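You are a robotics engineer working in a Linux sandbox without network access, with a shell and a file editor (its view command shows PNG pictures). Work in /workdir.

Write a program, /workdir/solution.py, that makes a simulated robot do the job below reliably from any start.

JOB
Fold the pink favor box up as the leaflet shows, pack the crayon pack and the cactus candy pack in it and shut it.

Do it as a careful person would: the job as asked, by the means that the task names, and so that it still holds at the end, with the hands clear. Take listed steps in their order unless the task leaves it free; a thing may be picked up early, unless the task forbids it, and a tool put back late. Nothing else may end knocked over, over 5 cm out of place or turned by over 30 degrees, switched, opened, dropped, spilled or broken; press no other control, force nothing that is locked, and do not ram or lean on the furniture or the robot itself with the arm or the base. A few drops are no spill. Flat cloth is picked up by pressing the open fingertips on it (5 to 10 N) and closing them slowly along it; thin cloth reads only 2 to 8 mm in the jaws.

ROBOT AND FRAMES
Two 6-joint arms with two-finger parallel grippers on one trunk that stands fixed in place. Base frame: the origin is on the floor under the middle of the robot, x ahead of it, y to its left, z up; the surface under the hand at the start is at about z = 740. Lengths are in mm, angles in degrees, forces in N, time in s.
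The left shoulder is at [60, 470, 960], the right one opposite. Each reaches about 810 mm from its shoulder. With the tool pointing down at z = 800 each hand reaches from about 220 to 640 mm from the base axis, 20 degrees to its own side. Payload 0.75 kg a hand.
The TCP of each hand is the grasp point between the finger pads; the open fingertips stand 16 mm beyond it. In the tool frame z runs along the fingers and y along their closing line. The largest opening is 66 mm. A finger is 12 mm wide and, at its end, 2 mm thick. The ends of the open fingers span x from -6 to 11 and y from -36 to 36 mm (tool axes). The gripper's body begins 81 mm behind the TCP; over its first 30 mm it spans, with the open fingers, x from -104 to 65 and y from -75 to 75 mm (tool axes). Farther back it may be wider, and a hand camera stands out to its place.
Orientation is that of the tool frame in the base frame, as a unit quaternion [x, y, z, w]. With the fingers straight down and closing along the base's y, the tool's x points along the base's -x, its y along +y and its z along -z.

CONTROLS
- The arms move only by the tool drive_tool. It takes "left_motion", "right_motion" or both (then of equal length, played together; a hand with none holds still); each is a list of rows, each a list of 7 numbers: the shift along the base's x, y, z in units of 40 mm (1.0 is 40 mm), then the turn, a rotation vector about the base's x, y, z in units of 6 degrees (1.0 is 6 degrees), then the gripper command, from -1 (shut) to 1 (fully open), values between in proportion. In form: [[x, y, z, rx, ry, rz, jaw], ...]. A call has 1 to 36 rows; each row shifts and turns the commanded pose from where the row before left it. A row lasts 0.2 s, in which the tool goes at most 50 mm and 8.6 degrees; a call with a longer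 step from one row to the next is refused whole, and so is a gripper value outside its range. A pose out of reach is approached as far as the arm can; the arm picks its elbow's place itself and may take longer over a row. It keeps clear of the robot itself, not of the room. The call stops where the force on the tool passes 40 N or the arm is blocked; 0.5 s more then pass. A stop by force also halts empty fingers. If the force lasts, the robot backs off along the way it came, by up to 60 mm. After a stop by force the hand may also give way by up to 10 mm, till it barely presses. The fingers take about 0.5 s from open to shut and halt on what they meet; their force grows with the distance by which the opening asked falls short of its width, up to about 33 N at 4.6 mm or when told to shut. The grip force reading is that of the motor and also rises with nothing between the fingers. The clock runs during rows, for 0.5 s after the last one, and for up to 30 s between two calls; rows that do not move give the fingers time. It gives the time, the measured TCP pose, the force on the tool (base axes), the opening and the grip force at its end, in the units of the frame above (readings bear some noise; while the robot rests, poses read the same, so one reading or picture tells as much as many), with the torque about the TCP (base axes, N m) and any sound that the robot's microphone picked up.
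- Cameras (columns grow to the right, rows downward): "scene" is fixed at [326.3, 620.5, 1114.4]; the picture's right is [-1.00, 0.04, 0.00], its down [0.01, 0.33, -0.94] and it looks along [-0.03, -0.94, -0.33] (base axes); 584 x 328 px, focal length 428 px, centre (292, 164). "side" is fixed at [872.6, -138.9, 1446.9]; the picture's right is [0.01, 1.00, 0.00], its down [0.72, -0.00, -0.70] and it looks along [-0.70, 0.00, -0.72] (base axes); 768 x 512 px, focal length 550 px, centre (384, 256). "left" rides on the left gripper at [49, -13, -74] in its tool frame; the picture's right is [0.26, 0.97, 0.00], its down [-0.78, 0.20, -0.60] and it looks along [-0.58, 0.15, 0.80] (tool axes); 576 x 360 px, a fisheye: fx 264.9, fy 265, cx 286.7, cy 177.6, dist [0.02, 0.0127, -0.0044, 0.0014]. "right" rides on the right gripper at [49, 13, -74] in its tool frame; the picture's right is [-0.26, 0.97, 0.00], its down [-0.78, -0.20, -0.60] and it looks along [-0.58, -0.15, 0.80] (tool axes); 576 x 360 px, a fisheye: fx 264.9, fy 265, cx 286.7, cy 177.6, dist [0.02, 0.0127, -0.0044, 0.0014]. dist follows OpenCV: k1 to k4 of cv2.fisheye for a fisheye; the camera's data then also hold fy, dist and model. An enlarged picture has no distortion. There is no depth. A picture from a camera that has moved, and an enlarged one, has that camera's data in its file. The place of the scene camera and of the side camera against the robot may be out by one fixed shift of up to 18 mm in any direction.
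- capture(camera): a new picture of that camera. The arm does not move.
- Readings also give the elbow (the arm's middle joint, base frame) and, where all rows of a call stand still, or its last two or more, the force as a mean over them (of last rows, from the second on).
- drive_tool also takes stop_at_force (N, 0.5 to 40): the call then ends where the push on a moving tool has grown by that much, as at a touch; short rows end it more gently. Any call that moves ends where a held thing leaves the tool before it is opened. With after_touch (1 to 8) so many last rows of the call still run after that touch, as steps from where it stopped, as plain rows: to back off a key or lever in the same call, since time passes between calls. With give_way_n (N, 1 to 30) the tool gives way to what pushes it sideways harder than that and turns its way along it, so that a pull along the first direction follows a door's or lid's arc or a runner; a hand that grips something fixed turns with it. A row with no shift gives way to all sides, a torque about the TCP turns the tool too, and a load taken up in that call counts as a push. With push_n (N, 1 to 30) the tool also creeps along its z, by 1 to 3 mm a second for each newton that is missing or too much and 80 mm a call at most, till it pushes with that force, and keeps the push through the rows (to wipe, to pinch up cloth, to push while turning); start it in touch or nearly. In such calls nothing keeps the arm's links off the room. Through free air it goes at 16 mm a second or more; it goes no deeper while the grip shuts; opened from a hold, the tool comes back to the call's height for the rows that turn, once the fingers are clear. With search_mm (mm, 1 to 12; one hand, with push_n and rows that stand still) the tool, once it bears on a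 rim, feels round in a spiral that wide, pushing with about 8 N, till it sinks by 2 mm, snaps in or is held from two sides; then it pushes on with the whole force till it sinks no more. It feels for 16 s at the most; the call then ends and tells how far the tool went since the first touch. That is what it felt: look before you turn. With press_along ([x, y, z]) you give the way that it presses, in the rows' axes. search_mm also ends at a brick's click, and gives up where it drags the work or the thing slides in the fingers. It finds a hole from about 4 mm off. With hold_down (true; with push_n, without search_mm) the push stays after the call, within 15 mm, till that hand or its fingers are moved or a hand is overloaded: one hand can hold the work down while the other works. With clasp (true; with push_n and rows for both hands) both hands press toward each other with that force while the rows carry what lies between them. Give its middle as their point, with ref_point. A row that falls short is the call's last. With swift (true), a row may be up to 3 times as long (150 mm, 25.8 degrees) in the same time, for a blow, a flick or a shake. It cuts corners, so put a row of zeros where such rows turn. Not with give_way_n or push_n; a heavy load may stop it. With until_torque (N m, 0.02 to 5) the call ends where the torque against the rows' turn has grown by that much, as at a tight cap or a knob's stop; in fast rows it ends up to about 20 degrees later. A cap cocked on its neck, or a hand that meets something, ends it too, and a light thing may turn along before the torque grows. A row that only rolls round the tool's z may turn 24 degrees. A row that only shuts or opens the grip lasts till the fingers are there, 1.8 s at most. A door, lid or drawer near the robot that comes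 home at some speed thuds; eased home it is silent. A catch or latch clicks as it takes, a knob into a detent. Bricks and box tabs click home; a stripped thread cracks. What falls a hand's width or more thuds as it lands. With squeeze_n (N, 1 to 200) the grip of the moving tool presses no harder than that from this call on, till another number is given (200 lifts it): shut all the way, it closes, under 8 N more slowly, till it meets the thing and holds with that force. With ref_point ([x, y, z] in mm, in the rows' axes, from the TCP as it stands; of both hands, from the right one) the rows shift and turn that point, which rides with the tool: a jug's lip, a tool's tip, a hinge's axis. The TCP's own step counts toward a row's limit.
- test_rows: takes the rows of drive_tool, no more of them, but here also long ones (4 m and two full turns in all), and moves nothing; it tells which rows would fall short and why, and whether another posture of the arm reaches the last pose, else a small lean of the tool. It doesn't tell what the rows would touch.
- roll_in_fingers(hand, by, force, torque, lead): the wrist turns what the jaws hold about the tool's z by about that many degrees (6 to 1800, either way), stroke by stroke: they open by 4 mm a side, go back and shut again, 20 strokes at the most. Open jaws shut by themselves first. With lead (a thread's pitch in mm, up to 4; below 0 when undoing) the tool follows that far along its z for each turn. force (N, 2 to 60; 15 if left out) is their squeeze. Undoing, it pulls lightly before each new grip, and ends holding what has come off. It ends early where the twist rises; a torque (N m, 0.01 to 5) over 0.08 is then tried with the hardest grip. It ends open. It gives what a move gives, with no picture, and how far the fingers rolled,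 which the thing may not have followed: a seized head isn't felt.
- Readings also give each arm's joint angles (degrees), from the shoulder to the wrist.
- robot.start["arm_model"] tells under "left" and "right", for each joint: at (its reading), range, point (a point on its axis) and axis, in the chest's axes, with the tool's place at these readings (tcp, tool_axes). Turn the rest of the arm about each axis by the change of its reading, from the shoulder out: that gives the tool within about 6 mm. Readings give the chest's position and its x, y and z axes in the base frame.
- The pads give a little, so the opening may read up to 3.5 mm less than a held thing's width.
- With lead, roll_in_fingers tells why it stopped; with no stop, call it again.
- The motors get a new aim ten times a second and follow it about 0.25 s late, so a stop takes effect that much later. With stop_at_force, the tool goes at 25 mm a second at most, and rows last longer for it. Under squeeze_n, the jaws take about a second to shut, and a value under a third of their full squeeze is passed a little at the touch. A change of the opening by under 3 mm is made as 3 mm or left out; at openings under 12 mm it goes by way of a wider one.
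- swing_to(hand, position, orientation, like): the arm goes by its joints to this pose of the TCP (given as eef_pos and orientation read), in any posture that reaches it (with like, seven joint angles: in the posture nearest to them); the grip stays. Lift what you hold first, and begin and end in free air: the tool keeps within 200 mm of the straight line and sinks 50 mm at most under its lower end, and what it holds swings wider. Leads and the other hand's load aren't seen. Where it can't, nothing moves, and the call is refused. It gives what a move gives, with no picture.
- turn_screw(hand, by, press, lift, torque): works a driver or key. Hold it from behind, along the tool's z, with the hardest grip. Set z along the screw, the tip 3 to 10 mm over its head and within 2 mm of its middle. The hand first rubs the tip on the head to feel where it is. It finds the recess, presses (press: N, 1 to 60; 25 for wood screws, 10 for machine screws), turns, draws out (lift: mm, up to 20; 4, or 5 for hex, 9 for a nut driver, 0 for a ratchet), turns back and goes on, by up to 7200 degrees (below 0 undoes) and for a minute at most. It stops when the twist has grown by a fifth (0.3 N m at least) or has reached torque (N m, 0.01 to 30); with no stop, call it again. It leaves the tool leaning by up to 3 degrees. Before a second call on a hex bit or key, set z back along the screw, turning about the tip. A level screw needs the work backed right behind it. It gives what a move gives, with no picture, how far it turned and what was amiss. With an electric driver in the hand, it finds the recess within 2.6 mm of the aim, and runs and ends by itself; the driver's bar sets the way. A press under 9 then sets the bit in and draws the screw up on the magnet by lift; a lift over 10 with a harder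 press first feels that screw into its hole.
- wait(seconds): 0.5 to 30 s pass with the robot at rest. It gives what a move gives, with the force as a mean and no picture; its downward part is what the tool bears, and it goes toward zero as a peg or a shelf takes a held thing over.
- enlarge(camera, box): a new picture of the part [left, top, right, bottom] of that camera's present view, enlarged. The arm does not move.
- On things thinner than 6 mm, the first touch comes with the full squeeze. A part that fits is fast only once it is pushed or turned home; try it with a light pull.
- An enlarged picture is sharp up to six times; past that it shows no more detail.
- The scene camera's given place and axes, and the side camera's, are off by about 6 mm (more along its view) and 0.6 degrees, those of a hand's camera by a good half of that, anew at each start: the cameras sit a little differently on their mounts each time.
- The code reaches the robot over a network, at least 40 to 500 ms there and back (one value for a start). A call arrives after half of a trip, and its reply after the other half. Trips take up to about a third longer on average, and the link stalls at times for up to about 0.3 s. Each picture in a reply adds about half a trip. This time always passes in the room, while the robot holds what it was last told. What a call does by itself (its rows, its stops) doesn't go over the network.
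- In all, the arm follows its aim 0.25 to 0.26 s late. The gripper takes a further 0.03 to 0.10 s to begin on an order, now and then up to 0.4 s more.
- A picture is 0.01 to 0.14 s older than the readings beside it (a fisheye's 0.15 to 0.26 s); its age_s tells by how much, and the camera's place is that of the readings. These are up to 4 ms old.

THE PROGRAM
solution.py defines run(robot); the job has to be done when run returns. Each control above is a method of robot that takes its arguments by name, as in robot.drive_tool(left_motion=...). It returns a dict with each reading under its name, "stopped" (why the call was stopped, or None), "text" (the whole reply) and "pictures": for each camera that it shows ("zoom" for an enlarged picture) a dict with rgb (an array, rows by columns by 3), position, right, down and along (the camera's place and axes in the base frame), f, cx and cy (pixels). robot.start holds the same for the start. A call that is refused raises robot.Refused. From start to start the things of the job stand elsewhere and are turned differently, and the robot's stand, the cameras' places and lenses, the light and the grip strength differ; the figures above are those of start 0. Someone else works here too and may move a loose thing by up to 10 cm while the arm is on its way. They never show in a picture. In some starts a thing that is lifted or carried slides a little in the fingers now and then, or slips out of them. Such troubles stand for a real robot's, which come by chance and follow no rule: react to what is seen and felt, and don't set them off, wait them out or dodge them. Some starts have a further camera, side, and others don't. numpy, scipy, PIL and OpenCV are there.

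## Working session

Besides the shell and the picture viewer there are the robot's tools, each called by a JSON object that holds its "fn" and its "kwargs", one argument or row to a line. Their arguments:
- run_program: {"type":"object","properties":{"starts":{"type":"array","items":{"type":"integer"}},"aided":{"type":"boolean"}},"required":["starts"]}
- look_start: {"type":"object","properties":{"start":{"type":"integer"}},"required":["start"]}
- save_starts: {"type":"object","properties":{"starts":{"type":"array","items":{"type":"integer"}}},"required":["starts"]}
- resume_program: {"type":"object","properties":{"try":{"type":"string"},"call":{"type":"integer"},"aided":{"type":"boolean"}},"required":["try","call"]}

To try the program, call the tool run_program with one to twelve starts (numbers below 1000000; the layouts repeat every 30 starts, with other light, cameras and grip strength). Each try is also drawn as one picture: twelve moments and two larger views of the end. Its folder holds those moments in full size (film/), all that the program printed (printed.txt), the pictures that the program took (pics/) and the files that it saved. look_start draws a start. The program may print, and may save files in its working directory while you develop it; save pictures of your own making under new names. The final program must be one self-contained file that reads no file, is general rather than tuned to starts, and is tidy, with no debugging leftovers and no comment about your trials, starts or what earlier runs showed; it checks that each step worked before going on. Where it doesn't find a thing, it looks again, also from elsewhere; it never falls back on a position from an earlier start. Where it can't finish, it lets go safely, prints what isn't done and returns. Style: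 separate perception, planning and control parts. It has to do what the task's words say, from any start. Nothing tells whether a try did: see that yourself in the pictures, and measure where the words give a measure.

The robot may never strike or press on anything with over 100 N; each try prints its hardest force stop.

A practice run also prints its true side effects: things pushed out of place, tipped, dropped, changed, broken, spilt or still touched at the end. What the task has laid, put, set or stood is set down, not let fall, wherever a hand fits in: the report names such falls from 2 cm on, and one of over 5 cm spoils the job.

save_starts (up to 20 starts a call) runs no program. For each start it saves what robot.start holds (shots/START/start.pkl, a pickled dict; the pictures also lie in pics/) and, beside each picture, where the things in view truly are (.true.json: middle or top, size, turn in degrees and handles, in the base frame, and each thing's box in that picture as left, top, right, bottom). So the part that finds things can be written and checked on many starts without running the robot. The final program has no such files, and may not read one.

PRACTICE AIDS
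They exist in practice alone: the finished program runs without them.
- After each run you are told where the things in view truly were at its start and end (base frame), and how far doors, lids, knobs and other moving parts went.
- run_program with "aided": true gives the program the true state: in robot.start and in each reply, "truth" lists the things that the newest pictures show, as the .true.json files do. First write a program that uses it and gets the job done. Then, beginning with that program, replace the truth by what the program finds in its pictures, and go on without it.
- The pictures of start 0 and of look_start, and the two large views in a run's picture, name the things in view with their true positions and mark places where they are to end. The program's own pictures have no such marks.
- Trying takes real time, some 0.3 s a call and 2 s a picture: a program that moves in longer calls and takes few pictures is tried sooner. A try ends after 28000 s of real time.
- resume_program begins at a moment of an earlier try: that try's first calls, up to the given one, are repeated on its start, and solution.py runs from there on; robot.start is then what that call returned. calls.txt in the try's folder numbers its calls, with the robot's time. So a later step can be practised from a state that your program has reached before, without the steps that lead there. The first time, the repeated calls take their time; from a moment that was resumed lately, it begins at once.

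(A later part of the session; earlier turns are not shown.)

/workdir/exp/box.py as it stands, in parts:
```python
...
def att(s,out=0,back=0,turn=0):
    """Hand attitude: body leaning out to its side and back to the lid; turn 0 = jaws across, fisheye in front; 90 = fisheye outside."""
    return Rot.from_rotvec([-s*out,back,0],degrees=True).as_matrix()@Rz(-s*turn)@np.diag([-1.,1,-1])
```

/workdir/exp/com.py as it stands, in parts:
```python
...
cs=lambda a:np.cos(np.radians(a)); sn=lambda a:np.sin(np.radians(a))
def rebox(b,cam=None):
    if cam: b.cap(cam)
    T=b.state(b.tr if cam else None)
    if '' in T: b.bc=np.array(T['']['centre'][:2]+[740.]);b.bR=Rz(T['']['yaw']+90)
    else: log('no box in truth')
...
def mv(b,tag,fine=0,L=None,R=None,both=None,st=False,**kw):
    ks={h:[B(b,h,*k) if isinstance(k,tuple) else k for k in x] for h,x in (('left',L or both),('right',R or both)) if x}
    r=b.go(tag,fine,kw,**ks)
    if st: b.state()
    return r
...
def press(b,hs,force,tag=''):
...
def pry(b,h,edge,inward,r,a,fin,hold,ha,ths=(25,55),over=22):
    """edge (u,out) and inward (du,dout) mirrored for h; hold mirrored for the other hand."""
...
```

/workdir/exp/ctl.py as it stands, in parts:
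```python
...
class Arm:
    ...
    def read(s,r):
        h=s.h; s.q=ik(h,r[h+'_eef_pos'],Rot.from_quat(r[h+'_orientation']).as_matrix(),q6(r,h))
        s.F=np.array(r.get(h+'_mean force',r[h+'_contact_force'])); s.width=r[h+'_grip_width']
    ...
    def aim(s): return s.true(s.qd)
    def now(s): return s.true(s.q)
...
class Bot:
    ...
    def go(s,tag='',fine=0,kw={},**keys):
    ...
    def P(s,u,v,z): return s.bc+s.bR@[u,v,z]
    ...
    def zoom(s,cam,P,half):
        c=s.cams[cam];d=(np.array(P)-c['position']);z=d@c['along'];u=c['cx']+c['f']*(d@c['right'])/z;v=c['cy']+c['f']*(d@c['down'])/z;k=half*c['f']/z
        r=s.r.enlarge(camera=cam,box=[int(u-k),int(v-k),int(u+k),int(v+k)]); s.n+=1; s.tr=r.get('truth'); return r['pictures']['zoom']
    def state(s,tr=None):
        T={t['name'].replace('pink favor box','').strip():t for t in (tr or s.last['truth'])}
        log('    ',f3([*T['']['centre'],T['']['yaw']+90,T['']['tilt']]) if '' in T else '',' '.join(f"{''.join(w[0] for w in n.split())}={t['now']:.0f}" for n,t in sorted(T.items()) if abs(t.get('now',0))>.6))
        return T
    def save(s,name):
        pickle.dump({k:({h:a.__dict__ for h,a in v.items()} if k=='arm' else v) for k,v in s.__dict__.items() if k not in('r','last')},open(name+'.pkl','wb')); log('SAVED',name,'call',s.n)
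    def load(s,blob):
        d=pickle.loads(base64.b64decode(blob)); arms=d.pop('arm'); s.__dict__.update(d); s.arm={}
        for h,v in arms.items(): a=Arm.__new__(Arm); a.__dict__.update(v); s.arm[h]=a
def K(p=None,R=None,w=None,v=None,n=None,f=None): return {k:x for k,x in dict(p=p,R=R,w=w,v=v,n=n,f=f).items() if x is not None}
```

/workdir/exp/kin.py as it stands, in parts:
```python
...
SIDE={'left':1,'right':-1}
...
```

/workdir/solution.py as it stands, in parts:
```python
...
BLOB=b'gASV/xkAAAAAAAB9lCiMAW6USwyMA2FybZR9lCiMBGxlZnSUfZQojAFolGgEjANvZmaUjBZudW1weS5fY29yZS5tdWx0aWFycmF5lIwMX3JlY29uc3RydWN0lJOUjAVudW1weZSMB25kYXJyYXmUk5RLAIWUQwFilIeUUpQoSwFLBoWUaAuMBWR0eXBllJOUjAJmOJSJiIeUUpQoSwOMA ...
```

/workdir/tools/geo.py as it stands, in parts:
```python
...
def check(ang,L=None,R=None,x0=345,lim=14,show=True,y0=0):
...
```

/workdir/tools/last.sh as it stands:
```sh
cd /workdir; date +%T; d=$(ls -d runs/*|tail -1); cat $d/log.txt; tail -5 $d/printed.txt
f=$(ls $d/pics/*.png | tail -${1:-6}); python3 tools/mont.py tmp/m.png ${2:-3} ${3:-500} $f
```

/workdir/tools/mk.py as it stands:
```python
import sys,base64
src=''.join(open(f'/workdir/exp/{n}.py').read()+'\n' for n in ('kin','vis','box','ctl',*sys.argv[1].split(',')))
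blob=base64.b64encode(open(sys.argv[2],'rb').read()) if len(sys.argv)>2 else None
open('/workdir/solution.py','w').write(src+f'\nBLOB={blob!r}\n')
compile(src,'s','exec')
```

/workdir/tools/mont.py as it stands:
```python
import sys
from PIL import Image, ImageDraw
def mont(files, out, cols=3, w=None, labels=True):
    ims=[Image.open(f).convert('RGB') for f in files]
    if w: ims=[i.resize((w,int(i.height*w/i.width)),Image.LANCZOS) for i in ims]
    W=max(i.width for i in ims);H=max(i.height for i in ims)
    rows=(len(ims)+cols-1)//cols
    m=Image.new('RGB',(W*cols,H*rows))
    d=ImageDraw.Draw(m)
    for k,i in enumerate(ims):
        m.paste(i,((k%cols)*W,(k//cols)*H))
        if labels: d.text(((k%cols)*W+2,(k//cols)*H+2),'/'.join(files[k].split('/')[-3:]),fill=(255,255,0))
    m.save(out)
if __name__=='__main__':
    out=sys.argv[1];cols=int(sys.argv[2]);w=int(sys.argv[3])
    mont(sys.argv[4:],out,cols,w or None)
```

{"fn": "resume_program", "kwargs": {
  "try": "005_start19",
  "call": 12,
  "aided": true
}}

```text
start 19: the program ran to its end; ended at 119 s after 51 calls; force stops 1, the hardest at 40 N; side effects: favor box left roll is still touched; picture: runs/015_start19/film.png
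truly, at the start (base frame, mm): pink favor box middle [346.0, -62.0, 741.0], turned -110.0 degrees; crayon pack middle [344.0, 274.0, 749.0], turned 87.0 degrees; pink favor box inside top [349.0, -63.0, 743.0], turned -110.0 degrees; cactus candy pack middle [588.0, -273.0, 750.0], turned 172.0 degrees; pink favor box left inner wall middle [408.0, 104.0, 741.0], turned to 0.0 degrees (shut 90.0, open 0.0); pink favor box left wall top middle [397.0, 76.0, 741.0], turned to 0.0 degrees (shut 90.0, open 0.0); pink favor box left outer wall middle [386.0, 47.0, 741.0], turned to -0.0 degrees (shut 90.0, open 0.0); pink favor box left front ear middle [307.0, 70.0, 741.0], turned to -0.0 degrees (shut 90.0, open 0.0); pink favor box left back ear middle [462.0, 12.0, 741.0], turned to 0.0 degrees (shut 90.0, open 0.0); pink favor box right outer wall middle [305.0, -170.0, 741.0], turned to -0.0 degrees (shut 90.0, open 0.0); pink favor box right wall top middle [294.0, -199.0, 741.0], turned to 0.0 degrees (shut 90.0, open 0.0); pink favor box right back ear middle [385.0, -194.0, 741.0], turned to 0.0 degrees (shut 90.0, open 0.0); pink favor box right inner wall middle [284.0, -228.0, 741.0], turned to 0.0 degrees (shut 90.0, open 0.0); pink favor box right front ear middle [230.0, -136.0, 741.0], turned to -0.0 degrees (shut 90.0, open 0.0); pink favor box back wall middle [425.0, -91.0, 741.0], turned to -0.0 degrees (shut 90.0, open 0.0); pink favor box front wall middle [267.0, -32.0, 741.0], turned to 0.0 degrees (shut 90.0, open 0.0)
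truly, at the end (base frame, mm): pink favor box middle [370.0, -20.0, 742.0], turned -85.0 degrees; crayon pack middle [344.0, 274.0, 749.0], turned 87.0 degrees; pink favor box inside top [374.0, -20.0, 743.0], turned -85.0 degrees; cactus candy pack middle [588.0, -273.0, 750.0], turned 172.0 degrees; pink favor box left wall top middle [357.0, 126.0, 741.0], turned to 0.0 degrees (shut 90.0, open 0.0); pink favor box left inner wall middle [355.0, 156.0, 748.0], turned to 13.4 degrees (shut 90.0, open 0.0); pink favor box left outer wall middle [360.0, 95.0, 742.0], turned to -0.0 degrees (shut 90.0, open 0.0); pink favor box left back ear middle [443.0, 96.0, 742.0], turned to 0.0 degrees (shut 90.0, open 0.0); pink favor box back wall middle [453.0, -13.0, 742.0], turned to -0.0 degrees (shut 90.0, open 0.0); pink favor box left front ear middle [278.0, 82.0, 742.0], turned to 0.0 degrees (shut 90.0, open 0.0); pink favor box right back ear middle [461.0, -123.0, 742.0], turned to 0.2 degrees (shut 90.0, open 0.0); pink favor box right lid wing middle [545.0, -102.0, 747.0], turned to 15.1 degrees (shut 90.0, open 0.0); pink favor box lid middle [535.0, -6.0, 742.0], turned to 0.0 degrees (shut 90.0, open 0.0); pink favor box right outer wall middle [379.0, -136.0, 742.0], turned to 0.1 degrees (shut 90.0, open 0.0); pink favor box right wall top middle [382.0, -167.0, 742.0], turned to -0.4 degrees (shut 90.0, open 0.0); pink favor box right inner wall middle [384.0, -195.0, 750.0], turned to 18.7 degrees (shut 90.0, open 0.0)
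truly, parts that move: pink favor box left inner wall turns from 90 (shut) to 0 (open) degrees: 0 at the start, 0 to 35.2 on the way, 13.4 at the end; pink favor box left wall top turns from 90 (shut) to 0 (open) degrees: 0 at the start, 0 to 15.8 on the way, 0 at the end; pink favor box left outer wall turns from 90 (shut) to 0 (open) degrees: -0 at the start, -0.1 to 5.3 on the way, -0 at the end; pink favor box left front ear turns from 90 (shut) to 0 (open) degrees: -0 at the start, -0 to -0 on the way, 0 at the end; pink favor box left back ear turns from 90 (shut) to 0 (open) degrees: 0 at the start, 0 to 0 on the way, 0 at the end; pink favor box right outer wall turns from 90 (shut) to 0 (open) degrees: -0 at the start, -0 to 2 on the way, 0.1 at the end; pink favor box right wall top turns from 90 (shut) to 0 (open) degrees: 0 at the start, -0.4 to 9 on the way, -0.4 at the end; pink favor box right back ear turns from 90 (shut) to 0 (open) degrees: 0 at the start, 0 to 0.2 on the way, 0.2 at the end
```

```bash
sh /workdir/tools/last.sh 4 2 584
```

```text
12:19:22
#13 free l -3,116,44 e -3,1,4 F -10,4,2 w 65.8
#13 free r -4,-121,39 e -4,-6,-1 F 3,9,-5 w 66.1
#16 drag l -2,117,38 e -2,2,-2 F -0,1,-8 w 65.8
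#16 drag r -0,-116,39 e -0,-1,-1 F -0,-0,-7 w 66.1
     304,1,742,-4,0 
#17 free l -2,114,41 e -2,-1,1 F -7,5,2 w 65.8
#17 free r 2,-116,39 e 2,-1,-1 F -3,-5,2 w 66.1
#20 drag l -1,116,40 e -1,1,-0 F 1,-1,-7 w 65.8
#20 drag r -2,-116,39 e -2,-1,-1 F -0,-1,-6 w 66.1
     295,-1,742,-2,0 
SAVED placed call 20
#22 over (3.0) l -1,178,13 e -1,2,-3 F -6,5,3 w 65.8
#22 over (3.0) r -1,-1,11 e -1,-1,-1 F -6,-9,3 w 66.1
#23 touch l 1,178,2 e 1,2,3 F -6,10,21 w 66.1
#24 hold r 2,5,3 e 2,5,16 F -7,-14,22 w 66.1
#25 in r 7,23,3 e 7,1,16 F -7,-21,23 w 66.1
#25 in l 1,178,2 e 1,8,-0 F -6,17,13 w 66.1
     300,10,741,-2,0 
#26 lift l 1,175,22 e 1,10,-5 F 1,10,-5 w 66.1
     300,10,741,-2,0 liw=10 lwt=10
#27 lift l 0,154,45 e 0,4,-2 F 0,5,-6 w 66.1
     300,10,741,-2,0 liw=35 low=5 lwt=16
     299,10,742,-2,0 liw=14 lwt=2
#30 over (6.2) r -2,-179,12 e -2,-3,-4 F -6,-6,3 w 66.1
#30 over (6.2) l 2,-2,12 e 2,-2,-0 F -1,2,-4 w 65.8
#31 touch r 1,-177,3 e 1,-1,4 F -5,-8,22 w 66.1
#32 hold l 1,-6,1 e 1,-6,13 F -6,10,19 w 66.1
#33 in l 6,-22,1 e 6,-0,13 F -7,20,20 w 66.1
#33 in r 1,-177,3 e 1,-7,-0 F -5,-13,6 w 66.1
     303,-2,741,-2,0 lwt=2
#34 lift r 1,-175,23 e 1,-10,-5 F 0,-11,-7 w 66.1
     303,-2,741,-2,0 lwt=2 riw=8 row=2 rwt=8
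#35 lift r 1,-156,48 e 1,-7,1 F -4,-12,2 w 66.1
     303,-2,741,-2,0 lwt=2 riw=46 rwt=9
     303,-2,742,-2,0 lwt=2 riw=19
#39 over (6.7) r 175,-99,8 e -3,-3,-8 F -12,-9,2 w 66.1
#39 over (6.7) l 179,59,12 e 1,-1,-0 F -4,3,-2 w 65.8
#40 touch r 177,-97,3 e -1,-1,8 F -9,-8,24 w 66.1
#41 hold l 183,55,-1 e 5,-5,17 F -12,8,18 w 66.1
#42 in l 190,40,-1 e 12,2,17 F -11,15,17 w 66.1
#42 in r 179,-97,3 e 1,-7,-0 F -14,-16,5 w 66.1
     310,-11,742,-1,0 lwt=2 riw=19
#43 lift r 180,-96,10 e 2,-11,-13 F 1,-7,-5 w 66.1
     310,-11,742,-1,0 lwt=2 riw=19 rlw=8
#44 lift r 183,-86,32 e 5,-16,-9 F -14,-20,6 w 66.1
     312,-13,742,0,0 lwt=2 riw=19 rlw=39
     308,-13,742,0,0 lwt=2 riw=19 rlw=15
SAVED edges call 47
#48 ready l -1,135,21 e -1,-0,1 F -0,1,3 w 65.8
#48 ready r 176,-135,9 e -2,0,-1 F -9,-4,6 w 0.0
#49 hold l 1,130,4 e 1,-5,11 F -9,11,21 w 66.1
     312,-18,742,1,0 liw=13 rlw=15
#50 under r 171,-84,34 e 1,1,-1 F 12,3,-8 w 0.0
     327,-15,742,6,0 liw=13 rlw=15
#51 arc30 r 149,-68,49 e -0,-0,-1 F -10,-5,4 w 0.0
     327,-15,742,6,0 liw=13 rlw=15
#52 arc50 r 114,-61,61 e -0,1,-3 F -5,-1,1 w 0.0
     327,-16,742,6,0 liw=13 riw=19 rlw=15
#53 arc75 r 79,-57,68 e 0,1,-2 F 13,6,-6 w 0.0
     327,-16,742,6,0 liw=13 riw=19 rlw=15
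#54 arc100 r 54,-53,48 e 2,2,-1 F 13,7,-7 w 0.0
     327,-16,742,6,0 liw=13 riw=19 rlw=15
#56 drag l -6,133,2 e -4,-7,9 F -12,5,13 w 66.1
#56 drag r 51,-55,47 e -1,-0,-2 F -16,-7,3 w 0.0
     368,-20,742,5,0 liw=13 riw=19 rlw=15
#57 arc125 r 34,-44,38 e 0,1,-3 F 16,9,-6 w 0.0
     369,-20,742,5,0 liw=13 riw=19 rlw=15
#58 arc150 r 19,-40,26 e 1,0,-2 F 13,9,-6 w 0.0
     369,-20,742,5,0 liw=13 riw=19
#59 arc170 r 12,-39,13 e 0,1,-1 F 13,8,-5 w 0.0
     369,-20,742,5,0 liw=13 riw=19
#60 arc190 r 13,-38,3 e 3,2,5 F 5,2,8 w 0.0
     369,-20,741,5,0 liw=13 riw=19
  !!  {'stopped': 'stopped in row 7 (right hand): the force on the tool passed its limit at 40 N (the readings are f
     370,-20,742,5,0 liw=13 riw=19 rlw=15
SAVED back call 63
[0.21, 0.94, 0.21, 0.14, 0.16, 0.15, 0.0, -0.1, -0.02, 0.03, -0.02, 0.0, 1.02, -1.63, -4.42, 0.28, -0.96, 0.48]
[0.13, 0.99, 0.06, 0.14, 0.14, 0.16, 0.0, -0.11, -0.05, -0.0, 0.03, 0.0, 0.0, 0.0, 0.0, 0.0, 0.0, 0.0]
```

View /workdir/tmp/m.png

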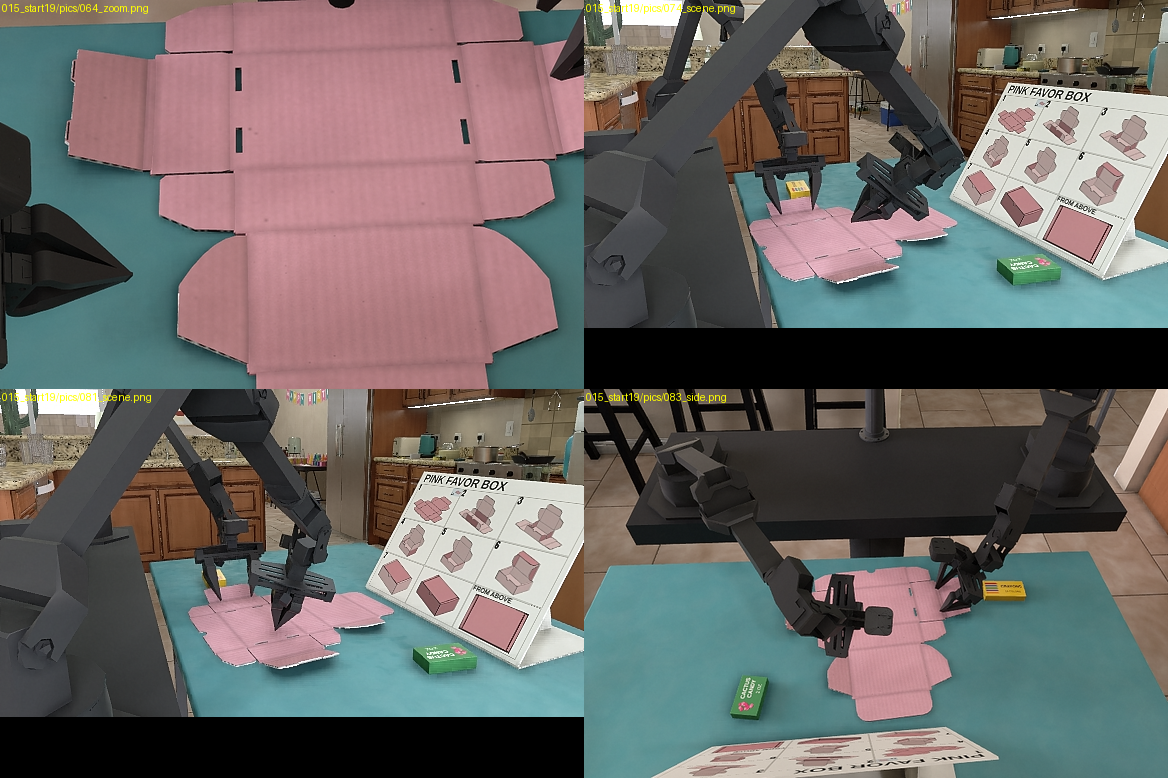

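```bash
cd /workdir
cat > exp/e9.py <<'E'
def run(robot):
    b=Bot(robot); b.load(BLOB)
    pry(b,'right',(178,122.6),(0,-1),46,(10,0,0),-33,(178,60),(35,0,90),(85,))
    mv(b,'',-1,L=[((0,135,60),(30,0,90),66)],R=[((178,150,50),(58,10,90),0)])
    b.save('edges')
    mv(b,'ready',1,L=[((0,135,20),)],R=[((178,135,10),None,None,60)]);press(b,['left'],20,'hold');rebox(b)
    mv(b,'in',R=[((178,104,10),None,None,40)],st=1)
    b.zoom('side',b.P(150,-100,20),80)
    mv(b,'under',R=[((174,98,30),None,None,40),((168,85,42),None,None,40)],st=1)
    def arc(th,r,v): return (56.5+r*cs(th)+4*sn(th),v,1.4+r*sn(th)-4*cs(th))
    for th,r,v,a in ((30,105,68,(52,28,90)),(50,85,62,(46,38,90)),(75,72,58,(44,40,90)),(100,48,55,(36,36,80))):
        mv(b,f'arc{th}',R=[(arc(th,r,v),a,None,50)],st=1)
        if th in (50,100): b.zoom('scene',b.P(60,0,80),190)
    b.bc=b.bc+[40,0,0]
    mv(b,'drag',L=[K(b.arm['left'].aim()[0]+[40,0,0],v=40)],R=[(arc(100,48,55),None,None,40)]); rebox(b)
    for th,r,v,a in ((125,46,45,(28,26,70)),(150,46,40,(22,15,70)),(170,46,40,(20,10,70)),(190,46,40,(20,10,70))):
        mv(b,f'arc{th}',R=[(arc(th,r,v),a,None,50)],st=1)
    b.zoom('scene',b.P(0,0,60),190)
    mv(b,'',R=[((12,40,25),),((45,40,48),(25,35,70)),((100,50,55),(35,35,70))]);rebox(b,'side')
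    b.save('back')
E
python3 tools/mk.py com,e9 runs/015_start19/edges.pkl; sed -n 45,49p runs/015_start19/calls.txt | cut -c1-100
```

```text
45 88.2 s drive_tool
46 92.6 s drive_tool
47 92.7 s enlarge
48 94.8 s drive_tool
49 96.6 s drive_tool
```

{"fn": "resume_program", "kwargs": {
  "try": "015_start19",
  "call": 47,
  "aided": true
}}

```text
start 19: the program ran to its end; ended at 147 s after 28 calls; force stops 0; side effects: favor box left back ear is still touched; favor box left side is still touched; favor box right dust is still touched; picture: runs/016_start19/film.png
truly, at the start (base frame, mm): pink favor box middle [346.0, -62.0, 741.0], turned -110.0 degrees; crayon pack middle [344.0, 274.0, 749.0], turned 87.0 degrees; pink favor box inside top [349.0, -63.0, 743.0], turned -110.0 degrees; cactus candy pack middle [588.0, -273.0, 750.0], turned 172.0 degrees; pink favor box left inner wall middle [408.0, 104.0, 741.0], turned to 0.0 degrees (shut 90.0, open 0.0); pink favor box left wall top middle [397.0, 76.0, 741.0], turned to 0.0 degrees (shut 90.0, open 0.0); pink favor box left outer wall middle [386.0, 47.0, 741.0], turned to -0.0 degrees (shut 90.0, open 0.0); pink favor box left front ear middle [307.0, 70.0, 741.0], turned to -0.0 degrees (shut 90.0, open 0.0); pink favor box left back ear middle [462.0, 12.0, 741.0], turned to 0.0 degrees (shut 90.0, open 0.0); pink favor box right outer wall middle [305.0, -170.0, 741.0], turned to -0.0 degrees (shut 90.0, open 0.0); pink favor box right wall top middle [294.0, -199.0, 741.0], turned to 0.0 degrees (shut 90.0, open 0.0); pink favor box right back ear middle [385.0, -194.0, 741.0], turned to 0.0 degrees (shut 90.0, open 0.0); pink favor box right inner wall middle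 [284.0, -228.0, 741.0], turned to 0.0 degrees (shut 90.0, open 0.0); pink favor box right front ear middle [230.0, -136.0, 741.0], turned to -0.0 degrees (shut 90.0, open 0.0); pink favor box back wall middle [425.0, -91.0, 741.0], turned to -0.0 degrees (shut 90.0, open 0.0); pink favor box front wall middle [267.0, -32.0, 741.0], turned to 0.0 degrees (shut 90.0, open 0.0)
truly, at the end (base frame, mm): pink favor box middle [302.0, 5.0, 782.0], turned -86.0 degrees; crayon pack middle [344.0, 274.0, 749.0], turned 87.0 degrees; pink favor box inside top [306.0, 6.0, 784.0], turned -86.0 degrees; cactus candy pack middle [588.0, -273.0, 750.0], turned 172.0 degrees; pink favor box left back ear middle [376.0, 115.0, 746.0], turned to 12.8 degrees (shut 90.0, open 0.0); pink favor box right back ear middle [392.0, -89.0, 824.0], turned to -1.3 degrees (shut 90.0, open 0.0); pink favor box right lid wing middle [474.0, -55.0, 834.0], turned to 57.0 degrees (shut 90.0, open 0.0); pink favor box left outer wall middle [294.0, 114.0, 745.0], turned to 15.0 degrees (shut 90.0, open 0.0); pink favor box left wall top middle [291.0, 145.0, 742.0], turned to 5.4 degrees (shut 90.0, open 0.0); pink favor box left inner wall middle [289.0, 175.0, 745.0], turned to 10.0 degrees (shut 90.0, open 0.0); pink favor box back wall middle [386.0, 12.0, 783.0], turned to 0.9 degrees (shut 90.0, open 0.0); pink favor box lid middle [468.0, 20.0, 785.0], turned to 1.3 degrees (shut 90.0, open 0.0); pink favor box left lid wing middle [462.0, 110.0, 750.0], turned to 4.4 degrees (shut 90.0, open 0.0); pink favor box right outer wall middle [310.0, -102.0, 826.0], turned to -0.2 degrees (shut 90.0, open 0.0); pink favor box right wall top middle [313.0, -130.0, 838.0], turned to -0.4 degrees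 (shut 90.0, open 0.0); pink favor box left front ear middle [212.0, 102.0, 746.0], turned to 12.9 degrees (shut 90.0, open 0.0)
truly, parts that move: pink favor box left inner wall turns from 90 (shut) to 0 (open) degrees: 0 at the start, 0 to 35.2 on the way, 10 at the end; pink favor box left wall top turns from 90 (shut) to 0 (open) degrees: 0 at the start, 0 to 15.8 on the way, 5.4 at the end; pink favor box left outer wall turns from 90 (shut) to 0 (open) degrees: -0 at the start, -0.3 to 19.7 on the way, 15 at the end; pink favor box left front ear turns from 90 (shut) to 0 (open) degrees: -0 at the start, -0 to 18.5 on the way, 12.9 at the end; pink favor box left back ear turns from 90 (shut) to 0 (open) degrees: 0 at the start, 0 to 18.1 on the way, 12.8 at the end; pink favor box right outer wall turns from 90 (shut) to 0 (open) degrees: -0 at the start, -0.2 to 2 on the way, -0.2 at the end; pink favor box right wall top turns from 90 (shut) to 0 (open) degrees: 0 at the start, -0.4 to 9 on the way, -0.4 at the end; pink favor box right back ear turns from 90 (shut) to 0 (open) degrees: 0 at the start, -3 to 8.1 on the way, -1.3 at the end
```

```bash
sh /workdir/tools/last.sh 5 3 480
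```

```text
12:25:08
#49 over (2.3) r 176,-95,12 e -2,1,-4 F -2,-1,3 w 63.8
#49 over (2.3) l 179,60,11 e 1,0,-1 F 8,-5,-4 w 65.8
#50 touch r 176,-95,3 e -2,1,8 F -13,-10,17 w 64.4
#51 hold l 183,55,-1 e 5,-5,17 F -11,10,19 w 66.1
#52 in l 190,40,-1 e 12,2,18 F -7,12,17 w 65.8
#52 in r 180,-94,4 e 1,-4,1 F -11,-13,3 w 64.4
     315,-21,742,0,0 lwt=2 riw=19 rlw=19
#53 lift r 178,-52,44 e 0,-4,-5 F -14,-15,0 w 64.1
     315,-22,742,0,0 liw=13 lwt=2 rlw=97
     313,-19,742,3,0 lwt=2 riw=19 rlw=48
SAVED edges call 55
#57 ready (3.2) l 0,135,20 e 0,0,0 F -3,2,4 w 65.8
#57 ready (3.2) r 179,-135,11 e 1,0,1 F -5,-2,-1 w 0.0
#58 hold l 2,132,4 e 2,-3,11 F -9,12,23 w 66.1
     317,-23,742,3,0 liw=13 rlw=48
#59 in r 177,-105,8 e -1,-1,-2 F -12,-4,5 w 0.0
     318,-24,742,3,0 liw=13 rlw=48
#61 under r 170,-86,38 e 2,-1,-4 F 11,2,-8 w 0.0
     318,-23,759,3,8 lbe=1 lfe=1 liw=13 low=2 lwt=6 rlw=51
#62 arc30 r 151,-72,48 e 1,-4,-2 F -17,-10,4 w 0.0
     318,-20,775,3,15 bw=1 lbe=2 lfe=3 liw=13 low=4 lwt=10 rlw=49
#63 arc50 r 118,-64,62 e 4,-2,-2 F 1,-2,1 w 0.0
     318,-17,785,3,20 bw=2 lbe=4 lfe=4 liw=13 low=7 lwt=12 rlw=48
#65 arc75 r 94,-69,72 e 15,-11,2 F 21,-2,-4 w 0.0
     310,-18,792,0,23 bw=3 lbe=4 lfe=4 liw=12 low=7 lwt=12 riw=19 rlw=48
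#66 arc100 r 83,-79,54 e 31,-24,5 F 24,-11,0 w 0.0
     302,-22,779,-3,21 bw=3 lbe=12 lfe=12 liw=9 low=14 lwt=6 riw=19 rlw=58
#68 drag l 0,138,3 e 4,-2,10 F -6,7,14 w 65.8
#68 drag r 59,-66,48 e 7,-11,-2 F -14,-14,4 w 0.0
     313,-16,777,2,19 bw=2 lbe=9 lfe=10 liw=10 llw=1 low=11 lwt=8 rlw=61
#69 arc125 r 78,-80,45 e 45,-35,4 F 25,-18,-0 w 0.0
     293,-11,771,-6,20 bw=5 lbe=18 lfe=18 liw=10 llw=4 low=20 lwt=3 rbe=8 rlw=68
  !! arc150 {'stopped': 'stopped in row 5 (right hand): the arm was blocked (hand on something outside); the commanded pos
#70 arc150 r 83,-85,43 e 0,0,0 F -10,-8,3 w 0.0
     293,-11,774,-6,18 bw=3 lbe=11 lfe=11 liw=10 llw=1 low=12 lwt=5 rlw=70
  !! arc170 {'stopped': 'stopped in row 11 (right hand): the arm was blocked (hand on something outside); the commanded po
#71 arc170 r 85,-87,26 e 0,0,0 F -1,-3,0 w 0.0
     292,-10,765,-6,14 lbe=9 lfe=8 liw=10 llw=4 low=10 lwt=4 l=1 rlw=73
  !! arc190 {'stopped': 'stopped in row 11 (right hand): the arm was blocked (hand on something outside); the commanded po
#72 arc190 r 84,-88,14 e 0,0,0 F -2,-4,2 w 0.0
     291,-9,760,-6,11 lbe=10 lfe=6 liw=10 llw=7 low=10 lwt=4 l=2 rbe=-2 rlw=75
     302,5,782,4,22 bw=1 lbe=13 lfe=13 liw=10 llw=4 low=15 lwt=5 l=1 rbe=-1 rlw=57
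SAVED back call 75
```

View /workdir/tmp/m.png

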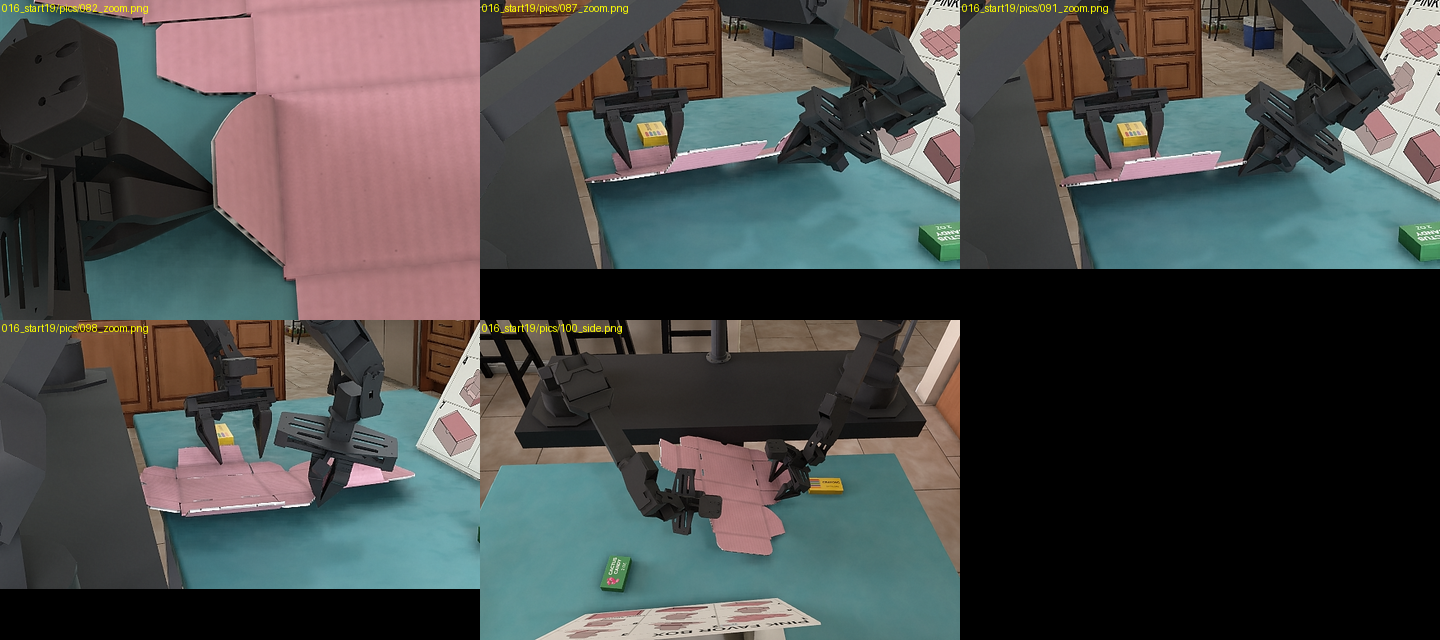

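```bash
cd /workdir
cat > tmp/d1.py <<'E'
exec(open('/workdir/tools/geo.py').read())
res=[]
for turn in (-90,-45,45,90,135,180):
 for out in (15,30,45,55):
  for back in (0,-15):
   for v in (30,55):
    best=0
    for th in range(95,160,5):
        o=check(dict(back=th,rlw=40,liw=16),L=([-20,v,3],att(1,out,back,turn),0),x0=320,show=False)
        if o[0][0]<5: break
        best=th
    res.append((best,turn,out,back,v,o[0][1]))
for r in sorted(res,reverse=True)[:14]: print(r,end=' ');check({},L=([-20,r[4],3],att(1,r[2],r[3],r[1]),0),x0=320)
E
python3 tmp/d1.py
```

```text
(100, 135, 45, -15, 55, 'l.rail/llw') l.rail/table=6 |  l:reach333 q[-27. -29. -51.]
(100, 135, 45, -15, 30, 'l.rail/llw') l.rail/table=6 |  l:reach353 q[-26. -25. -50.]
(100, 135, 30, -15, 55, 'l.rail/llw')  |  l:reach362 q[-37.  -4. -38.]
(100, 135, 30, -15, 30, 'l.rail/lid')  |  l:reach384 q[-73.  -2.  -1.]
(100, 135, 15, -15, 55, 'l.rail/lid')  |  l:reach405 q[-19.  20. -55.]
(100, 135, 15, -15, 30, 'l.rail/lid')  |  l:reach427 q[-18.  23. -55.]
(100, 90, 45, -15, 55, 'l.rail/llw')  |  l:reach333 q[-27. -29.  -6.]
(100, 90, 45, -15, 30, 'l.rail/llw')  |  l:reach353 q[-26. -25.  -5.]
(100, 90, 30, -15, 55, 'l.rail/llw')  |  l:reach362 q[-37.  -4.   7.]
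(100, 90, 30, -15, 30, 'l.rail/lid')  |  l:reach384 q[-73.  -2.  44.]
(100, 90, 15, -15, 55, 'l.rail/llw')  |  l:reach405 q[-19.  20. -10.]
(100, 90, 15, -15, 30, 'l.rail/llw')  |  l:reach427 q[-18.  23. -10.]
(100, -45, 45, -15, 55, 'l.rail/llw') l.rail/table=5 |  l:reach333 q[153.  29. -51.]
(100, -45, 45, -15, 30, 'l.rail/llw') l.rail/table=5 |  l:reach353 q[154.  25. -50.]
```

```bash
cd /workdir && cat > exp/e9.py <<'E'
def run(robot):
    b=Bot(robot); b.load(BLOB)
    mv(b,'ready',1,L=[((-15,20,60),(25,0,90),40),((-15,20,12),)],R=[((178,135,10),None,None,60)]);press(b,['left'],20,'hold');rebox(b)
    mv(b,'under',R=[((178,102,10),None,None,40),((174,96,28),None,None,40),((168,84,40),None,None,40)],st=1)
    def arc(th,r,v): return (56.5+r*cs(th)+4*sn(th),v,1.4+r*sn(th)-4*cs(th))
    for th,r,v,a in ((30,112,66,(52,28,90)),(50,100,55,(46,38,90)),(70,85,45,(44,40,90)),(85,65,40,(40,38,90)),(100,48,35,(36,36,90))):
        mv(b,f'arc{th}',R=[(arc(th,r,v),a,None,50)],st=1)
        if th in (50,100): b.zoom('scene',b.P(60,0,80),190)
    mv(b,'rel',R=[(arc(45,50,50),(44,40,90),None,50)],st=1)
    b.bc=b.bc+[25,0,0]
    mv(b,'drag',L=[K(b.arm['left'].aim()[0]+[25,0,0],v=40)],R=[(arc(45,50,50),None,None,40)])
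    mv(b,'',-1,L=[((-15,20,30),),((0,140,30),(30,0,90),66),((0,140,15),)]); press(b,['left'],22,'hold'); rebox(b)
    b.zoom('scene',b.P(60,0,80),190)
    b.save('half')
    for th,r,v,a in ((75,47,35,(42,38,90)),(100,46,15,(36,34,90)),(125,46,0,(28,26,80)),(150,46,0,(22,15,70)),(170,46,0,(20,10,70)),(190,46,0,(20,10,70))):
        mv(b,f'arc{th}',R=[(arc(th,r,v),a,None,50)],st=1)
    b.zoom('scene',b.P(0,0,60),190)
    mv(b,'',R=[((12,0,25),),((45,0,48),(25,35,80)),((100,40,50),(35,35,90))]);rebox(b,'side')
    b.save('back')
E
python3 tools/mk.py com,e9 runs/016_start19/edges.pkl
```

```text
(no output)
```

{"fn": "resume_program", "kwargs": {
  "try": "016_start19",
  "call": 55,
  "aided": true
}}

```text
start 19: the program ran to its end; ended at 155 s after 25 calls; force stops 0; side effects: favor box left inner is still touched; picture: runs/017_start19/film.png
truly, at the start (base frame, mm): pink favor box middle [346.0, -62.0, 741.0], turned -110.0 degrees; crayon pack middle [344.0, 274.0, 749.0], turned 87.0 degrees; pink favor box inside top [349.0, -63.0, 743.0], turned -110.0 degrees; cactus candy pack middle [588.0, -273.0, 750.0], turned 172.0 degrees; pink favor box left inner wall middle [408.0, 104.0, 741.0], turned to 0.0 degrees (shut 90.0, open 0.0); pink favor box left wall top middle [397.0, 76.0, 741.0], turned to 0.0 degrees (shut 90.0, open 0.0); pink favor box left outer wall middle [386.0, 47.0, 741.0], turned to -0.0 degrees (shut 90.0, open 0.0); pink favor box left front ear middle [307.0, 70.0, 741.0], turned to -0.0 degrees (shut 90.0, open 0.0); pink favor box left back ear middle [462.0, 12.0, 741.0], turned to 0.0 degrees (shut 90.0, open 0.0); pink favor box right outer wall middle [305.0, -170.0, 741.0], turned to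 -0.0 degrees (shut 90.0, open 0.0); pink favor box right wall top middle [294.0, -199.0, 741.0], turned to 0.0 degrees (shut 90.0, open 0.0); pink favor box right back ear middle [385.0, -194.0, 741.0], turned to 0.0 degrees (shut 90.0, open 0.0); pink favor box right inner wall middle [284.0, -228.0, 741.0], turned to 0.0 degrees (shut 90.0, open 0.0); pink favor box right front ear middle [230.0, -136.0, 741.0], turned to -0.0 degrees (shut 90.0, open 0.0); pink favor box back wall middle [425.0, -91.0, 741.0], turned to -0.0 degrees (shut 90.0, open 0.0); pink favor box front wall middle [267.0, -32.0, 741.0], turned to 0.0 degrees (shut 90.0, open 0.0)
truly, at the end (base frame, mm): pink favor box middle [338.0, -33.0, 742.0], turned -87.0 degrees; crayon pack middle [344.0, 274.0, 749.0], turned 87.0 degrees; pink favor box inside top [342.0, -32.0, 743.0], turned -87.0 degrees; cactus candy pack middle [588.0, -273.0, 750.0], turned 172.0 degrees; pink favor box left wall top middle [330.0, 114.0, 742.0], turned to -1.9 degrees (shut 90.0, open 0.0); pink favor box left inner wall middle [329.0, 144.0, 742.0], turned to 3.8 degrees (shut 90.0, open 0.0); pink favor box left outer wall middle [332.0, 83.0, 742.0], turned to -0.8 degrees (shut 90.0, open 0.0); pink favor box back wall middle [422.0, -28.0, 742.0], turned to -0.0 degrees (shut 90.0, open 0.0); pink favor box right lid wing middle [511.0, -114.0, 756.0], turned to 47.9 degrees (shut 90.0, open 0.0); pink favor box left back ear middle [415.0, 81.0, 742.0], turned to 0.1 degrees (shut 90.0, open 0.0); pink favor box right back ear middle [427.0, -138.0, 742.0], turned to 0.2 degrees (shut 90.0, open 0.0); pink favor box lid middle [505.0, -23.0, 742.0], turned to -0.0 degrees (shut 90.0, open 0.0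); pink favor box left front ear middle [250.0, 72.0, 742.0], turned to 0.1 degrees (shut 90.0, open 0.0); pink favor box right outer wall middle [345.0, -149.0, 742.0], turned to 0.3 degrees (shut 90.0, open 0.0); pink favor box tuck flap middle [583.0, -19.0, 742.0], turned to 0.0 degrees (shut 90.0, open 0.0); pink favor box right wall top middle [347.0, -179.0, 742.0], turned to -0.4 degrees (shut 90.0, open 0.0)
truly, parts that move: pink favor box left inner wall turns from 90 (shut) to 0 (open) degrees: 0 at the start, 0 to 13.4 on the way, 3.8 at the end; pink favor box left wall top turns from 90 (shut) to 0 (open) degrees: 0 at the start, -1.9 to 2.2 on the way, -1.9 at the end; pink favor box left outer wall turns from 90 (shut) to 0 (open) degrees: -0 at the start, -1.1 to 0.1 on the way, -0.8 at the end; pink favor box left front ear turns from 90 (shut) to 0 (open) degrees: -0 at the start, -0 to 0.1 on the way, 0.1 at the end; pink favor box left back ear turns from 90 (shut) to 0 (open) degrees: 0 at the start, 0 to 0.1 on the way, 0.1 at the end; pink favor box right outer wall turns from 90 (shut) to 0 (open) degrees: -0 at the start, -0 to 0.3 on the way, 0.3 at the end; pink favor box right wall top turns from 90 (shut) to 0 (open) degrees: 0 at the start, -0.4 to 0 on the way, -0.4 at the end; pink favor box right back ear turns from 90 (shut) to 0 (open) degrees: 0 at the start, 0 to 0.2 on the way, 0.2 at the end
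```

```bash
sh /workdir/tools/last.sh 5 3 480
```

```text
12:31:49
#57 ready (5.8) l -17,22,8 e -2,2,-4 F -4,7,4 w 40.0
#57 ready (5.8) r 178,-134,10 e -0,1,-0 F -11,-4,5 w 0.0
#58 hold l -14,15,2 e 1,-6,14 F -5,12,19 w 40.0
     316,-26,741,3,0 liw=13 lwt=2 rlw=48
#59 under r 171,-85,37 e 3,-1,-3 F 11,1,-7 w 0.0
     317,-27,741,3,0 bw=1 liw=13 lwt=2 l=1 rlw=85
#60 arc30 r 155,-66,52 e -1,-0,-2 F -16,-7,5 w 0.0
     317,-27,741,3,0 liw=13 lwt=2 rlw=50
#61 arc50 r 124,-55,73 e -0,-0,-2 F -17,-8,5 w 0.0
     317,-27,741,3,0 liw=13 lwt=2 rlw=50
#63 arc70 r 91,-44,77 e 2,1,-3 F 17,7,-7 w 0.0
     317,-27,741,3,0 liw=13 lwt=2 rlw=50
#64 arc85 r 69,-39,63 e 3,1,-2 F 15,7,-5 w 0.0
     317,-27,741,3,0 liw=13 lwt=2 rlw=50
#65 arc100 r 53,-33,47 e 1,2,-2 F 15,7,-5 w 0.0
     317,-27,741,3,0 liw=13 lwt=2 rlw=50
#67 rel r 93,-49,32 e -1,1,-2 F -15,-7,6 w 0.0
     317,-27,741,3,0 liw=13 lwt=2 rlw=48
#68 drag l -24,17,1 e -6,-10,14 F -11,6,17 w 40.0
#68 drag r 94,-49,33 e -1,1,-1 F -19,-8,5 w 0.0
#70 hold l 3,137,4 e 3,-4,12 F -7,10,22 w 64.4
     338,-32,742,3,0 liw=4 low=-1 lwt=-2 rlw=48
SAVED half call 71
#72 arc75 r 74,-34,42 e 1,1,-4 F 18,8,-7 w 0.0
     338,-32,742,3,0 liw=4 low=-1 lwt=-2 riw=19 rlw=48
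#73 arc100 r 54,-14,45 e 1,1,-2 F 15,8,-5 w 0.0
     338,-32,742,3,0 liw=4 low=-1 lwt=-2 rlw=48
#74 arc125 r 35,2,39 e 1,2,-2 F 14,10,-6 w 0.0
     338,-32,742,3,0 liw=4 low=-1 lwt=-2 rlw=48
#75 arc150 r 21,2,26 e 2,2,-2 F 12,9,-5 w 0.0
     338,-32,742,3,0 liw=4 low=-1 lwt=-2
#76 arc170 r 13,2,13 e 1,2,-1 F 10,10,-6 w 0.0
     338,-32,742,3,0 liw=4 low=-1 lwt=-2
#77 arc190 r 14,3,3 e 3,3,5 F 3,1,7 w 0.0
     338,-33,742,3,0 liw=4 lwt=-2
     338,-33,742,3,0 liw=4 low=-1 lwt=-2 rlw=48
SAVED back call 80
```

View /workdir/tmp/m.png

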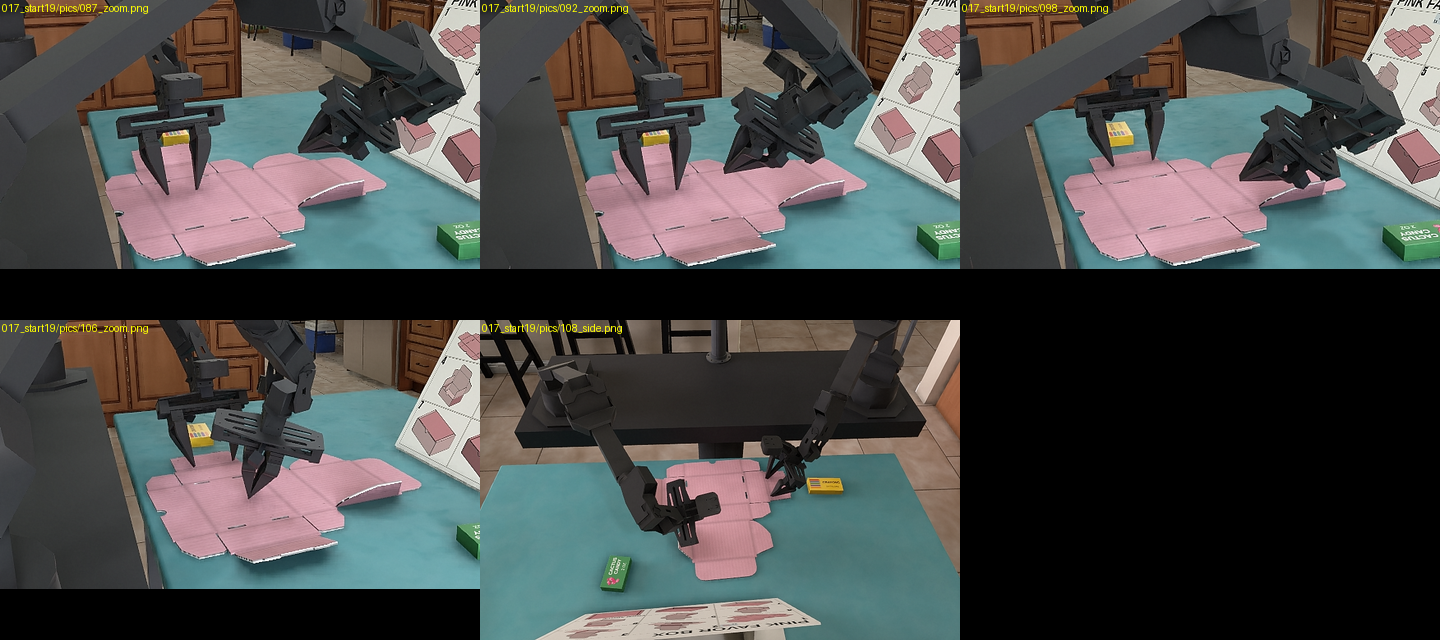

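```bash
cd /workdir && cat >> exp/com.py <<'E'
def straddle(b,h,th,r,out,du,v=50,w=66):
    s=SIDE[h];d=np.array([du,s*np.sqrt(1-du*du-.27),.52]);n=np.array([-sn(th),0,cs(th)]);j=n-d*(n@d);j/=np.linalg.norm(j);y=-s*j
    return K(b.P(56.5+r*cs(th),s*out,1.4+r*sn(th))+b.bR@(j*w/2-1.4*n),b.bR@np.c_[np.cross(y,-d),y,-d],w,v)
E
cat > exp/e9.py <<'E'
def run(robot):
    b=Bot(robot); b.load(BLOB)
    mv(b,'ready',2,L=[((-20,20,60),(25,0,90),40),((-20,20,12),)],R=[((172,140,40),(56,0,0),66,None,-33),((172,132,5),None,None,60,-33)]);press(b,['left'],20,'hold');rebox(b)
    b.zoom('side',b.P(172,-122,5),30)
    mv(b,'under',R=[((172,90,5),None,None,40,-33)],st=1)
    mv(b,'under',R=[((170,62,10),None,None,40,-33)],st=1)
    for th,r,v,du in ((20,108,60,.15),(45,95,58,.35),(70,75,55,.4),(85,55,50,.4),(100,47,50,.4)):
        b.go(f'arc{th}',right=[straddle(b,'right',th,r,v,du)]); b.state()
        if th in (45,100): b.zoom('scene',b.P(60,0,80),190)
    b.save('up')
    b.go('rel',right=[straddle(b,'right',70,50,55,.4),straddle(b,'right',40,60,60,.4)]); b.state()
    b.go('out',right=[straddle(b,'right',42,70,150,.4)]); b.state()
    mv(b,'drag',L=[K(b.arm['left'].aim()[0]+[30,0,0],v=40)])
    mv(b,'',-1,L=[K(b.arm['left'].now()[0]+30*Z)]); rebox(b)
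    mv(b,'',-1,L=[((0,140,30),(30,0,90),66),((0,140,15),)]); press(b,['left'],22,'hold'); rebox(b)
    b.zoom('scene',b.P(60,0,80),190)
    b.save('half')
    mv(b,'',L=[K(b.arm['left'].now()[0]+30*Z)],st=1)
E
python3 tools/mk.py com,e9 runs/015_start19/edges.pkl
```

```text
(no output)
```

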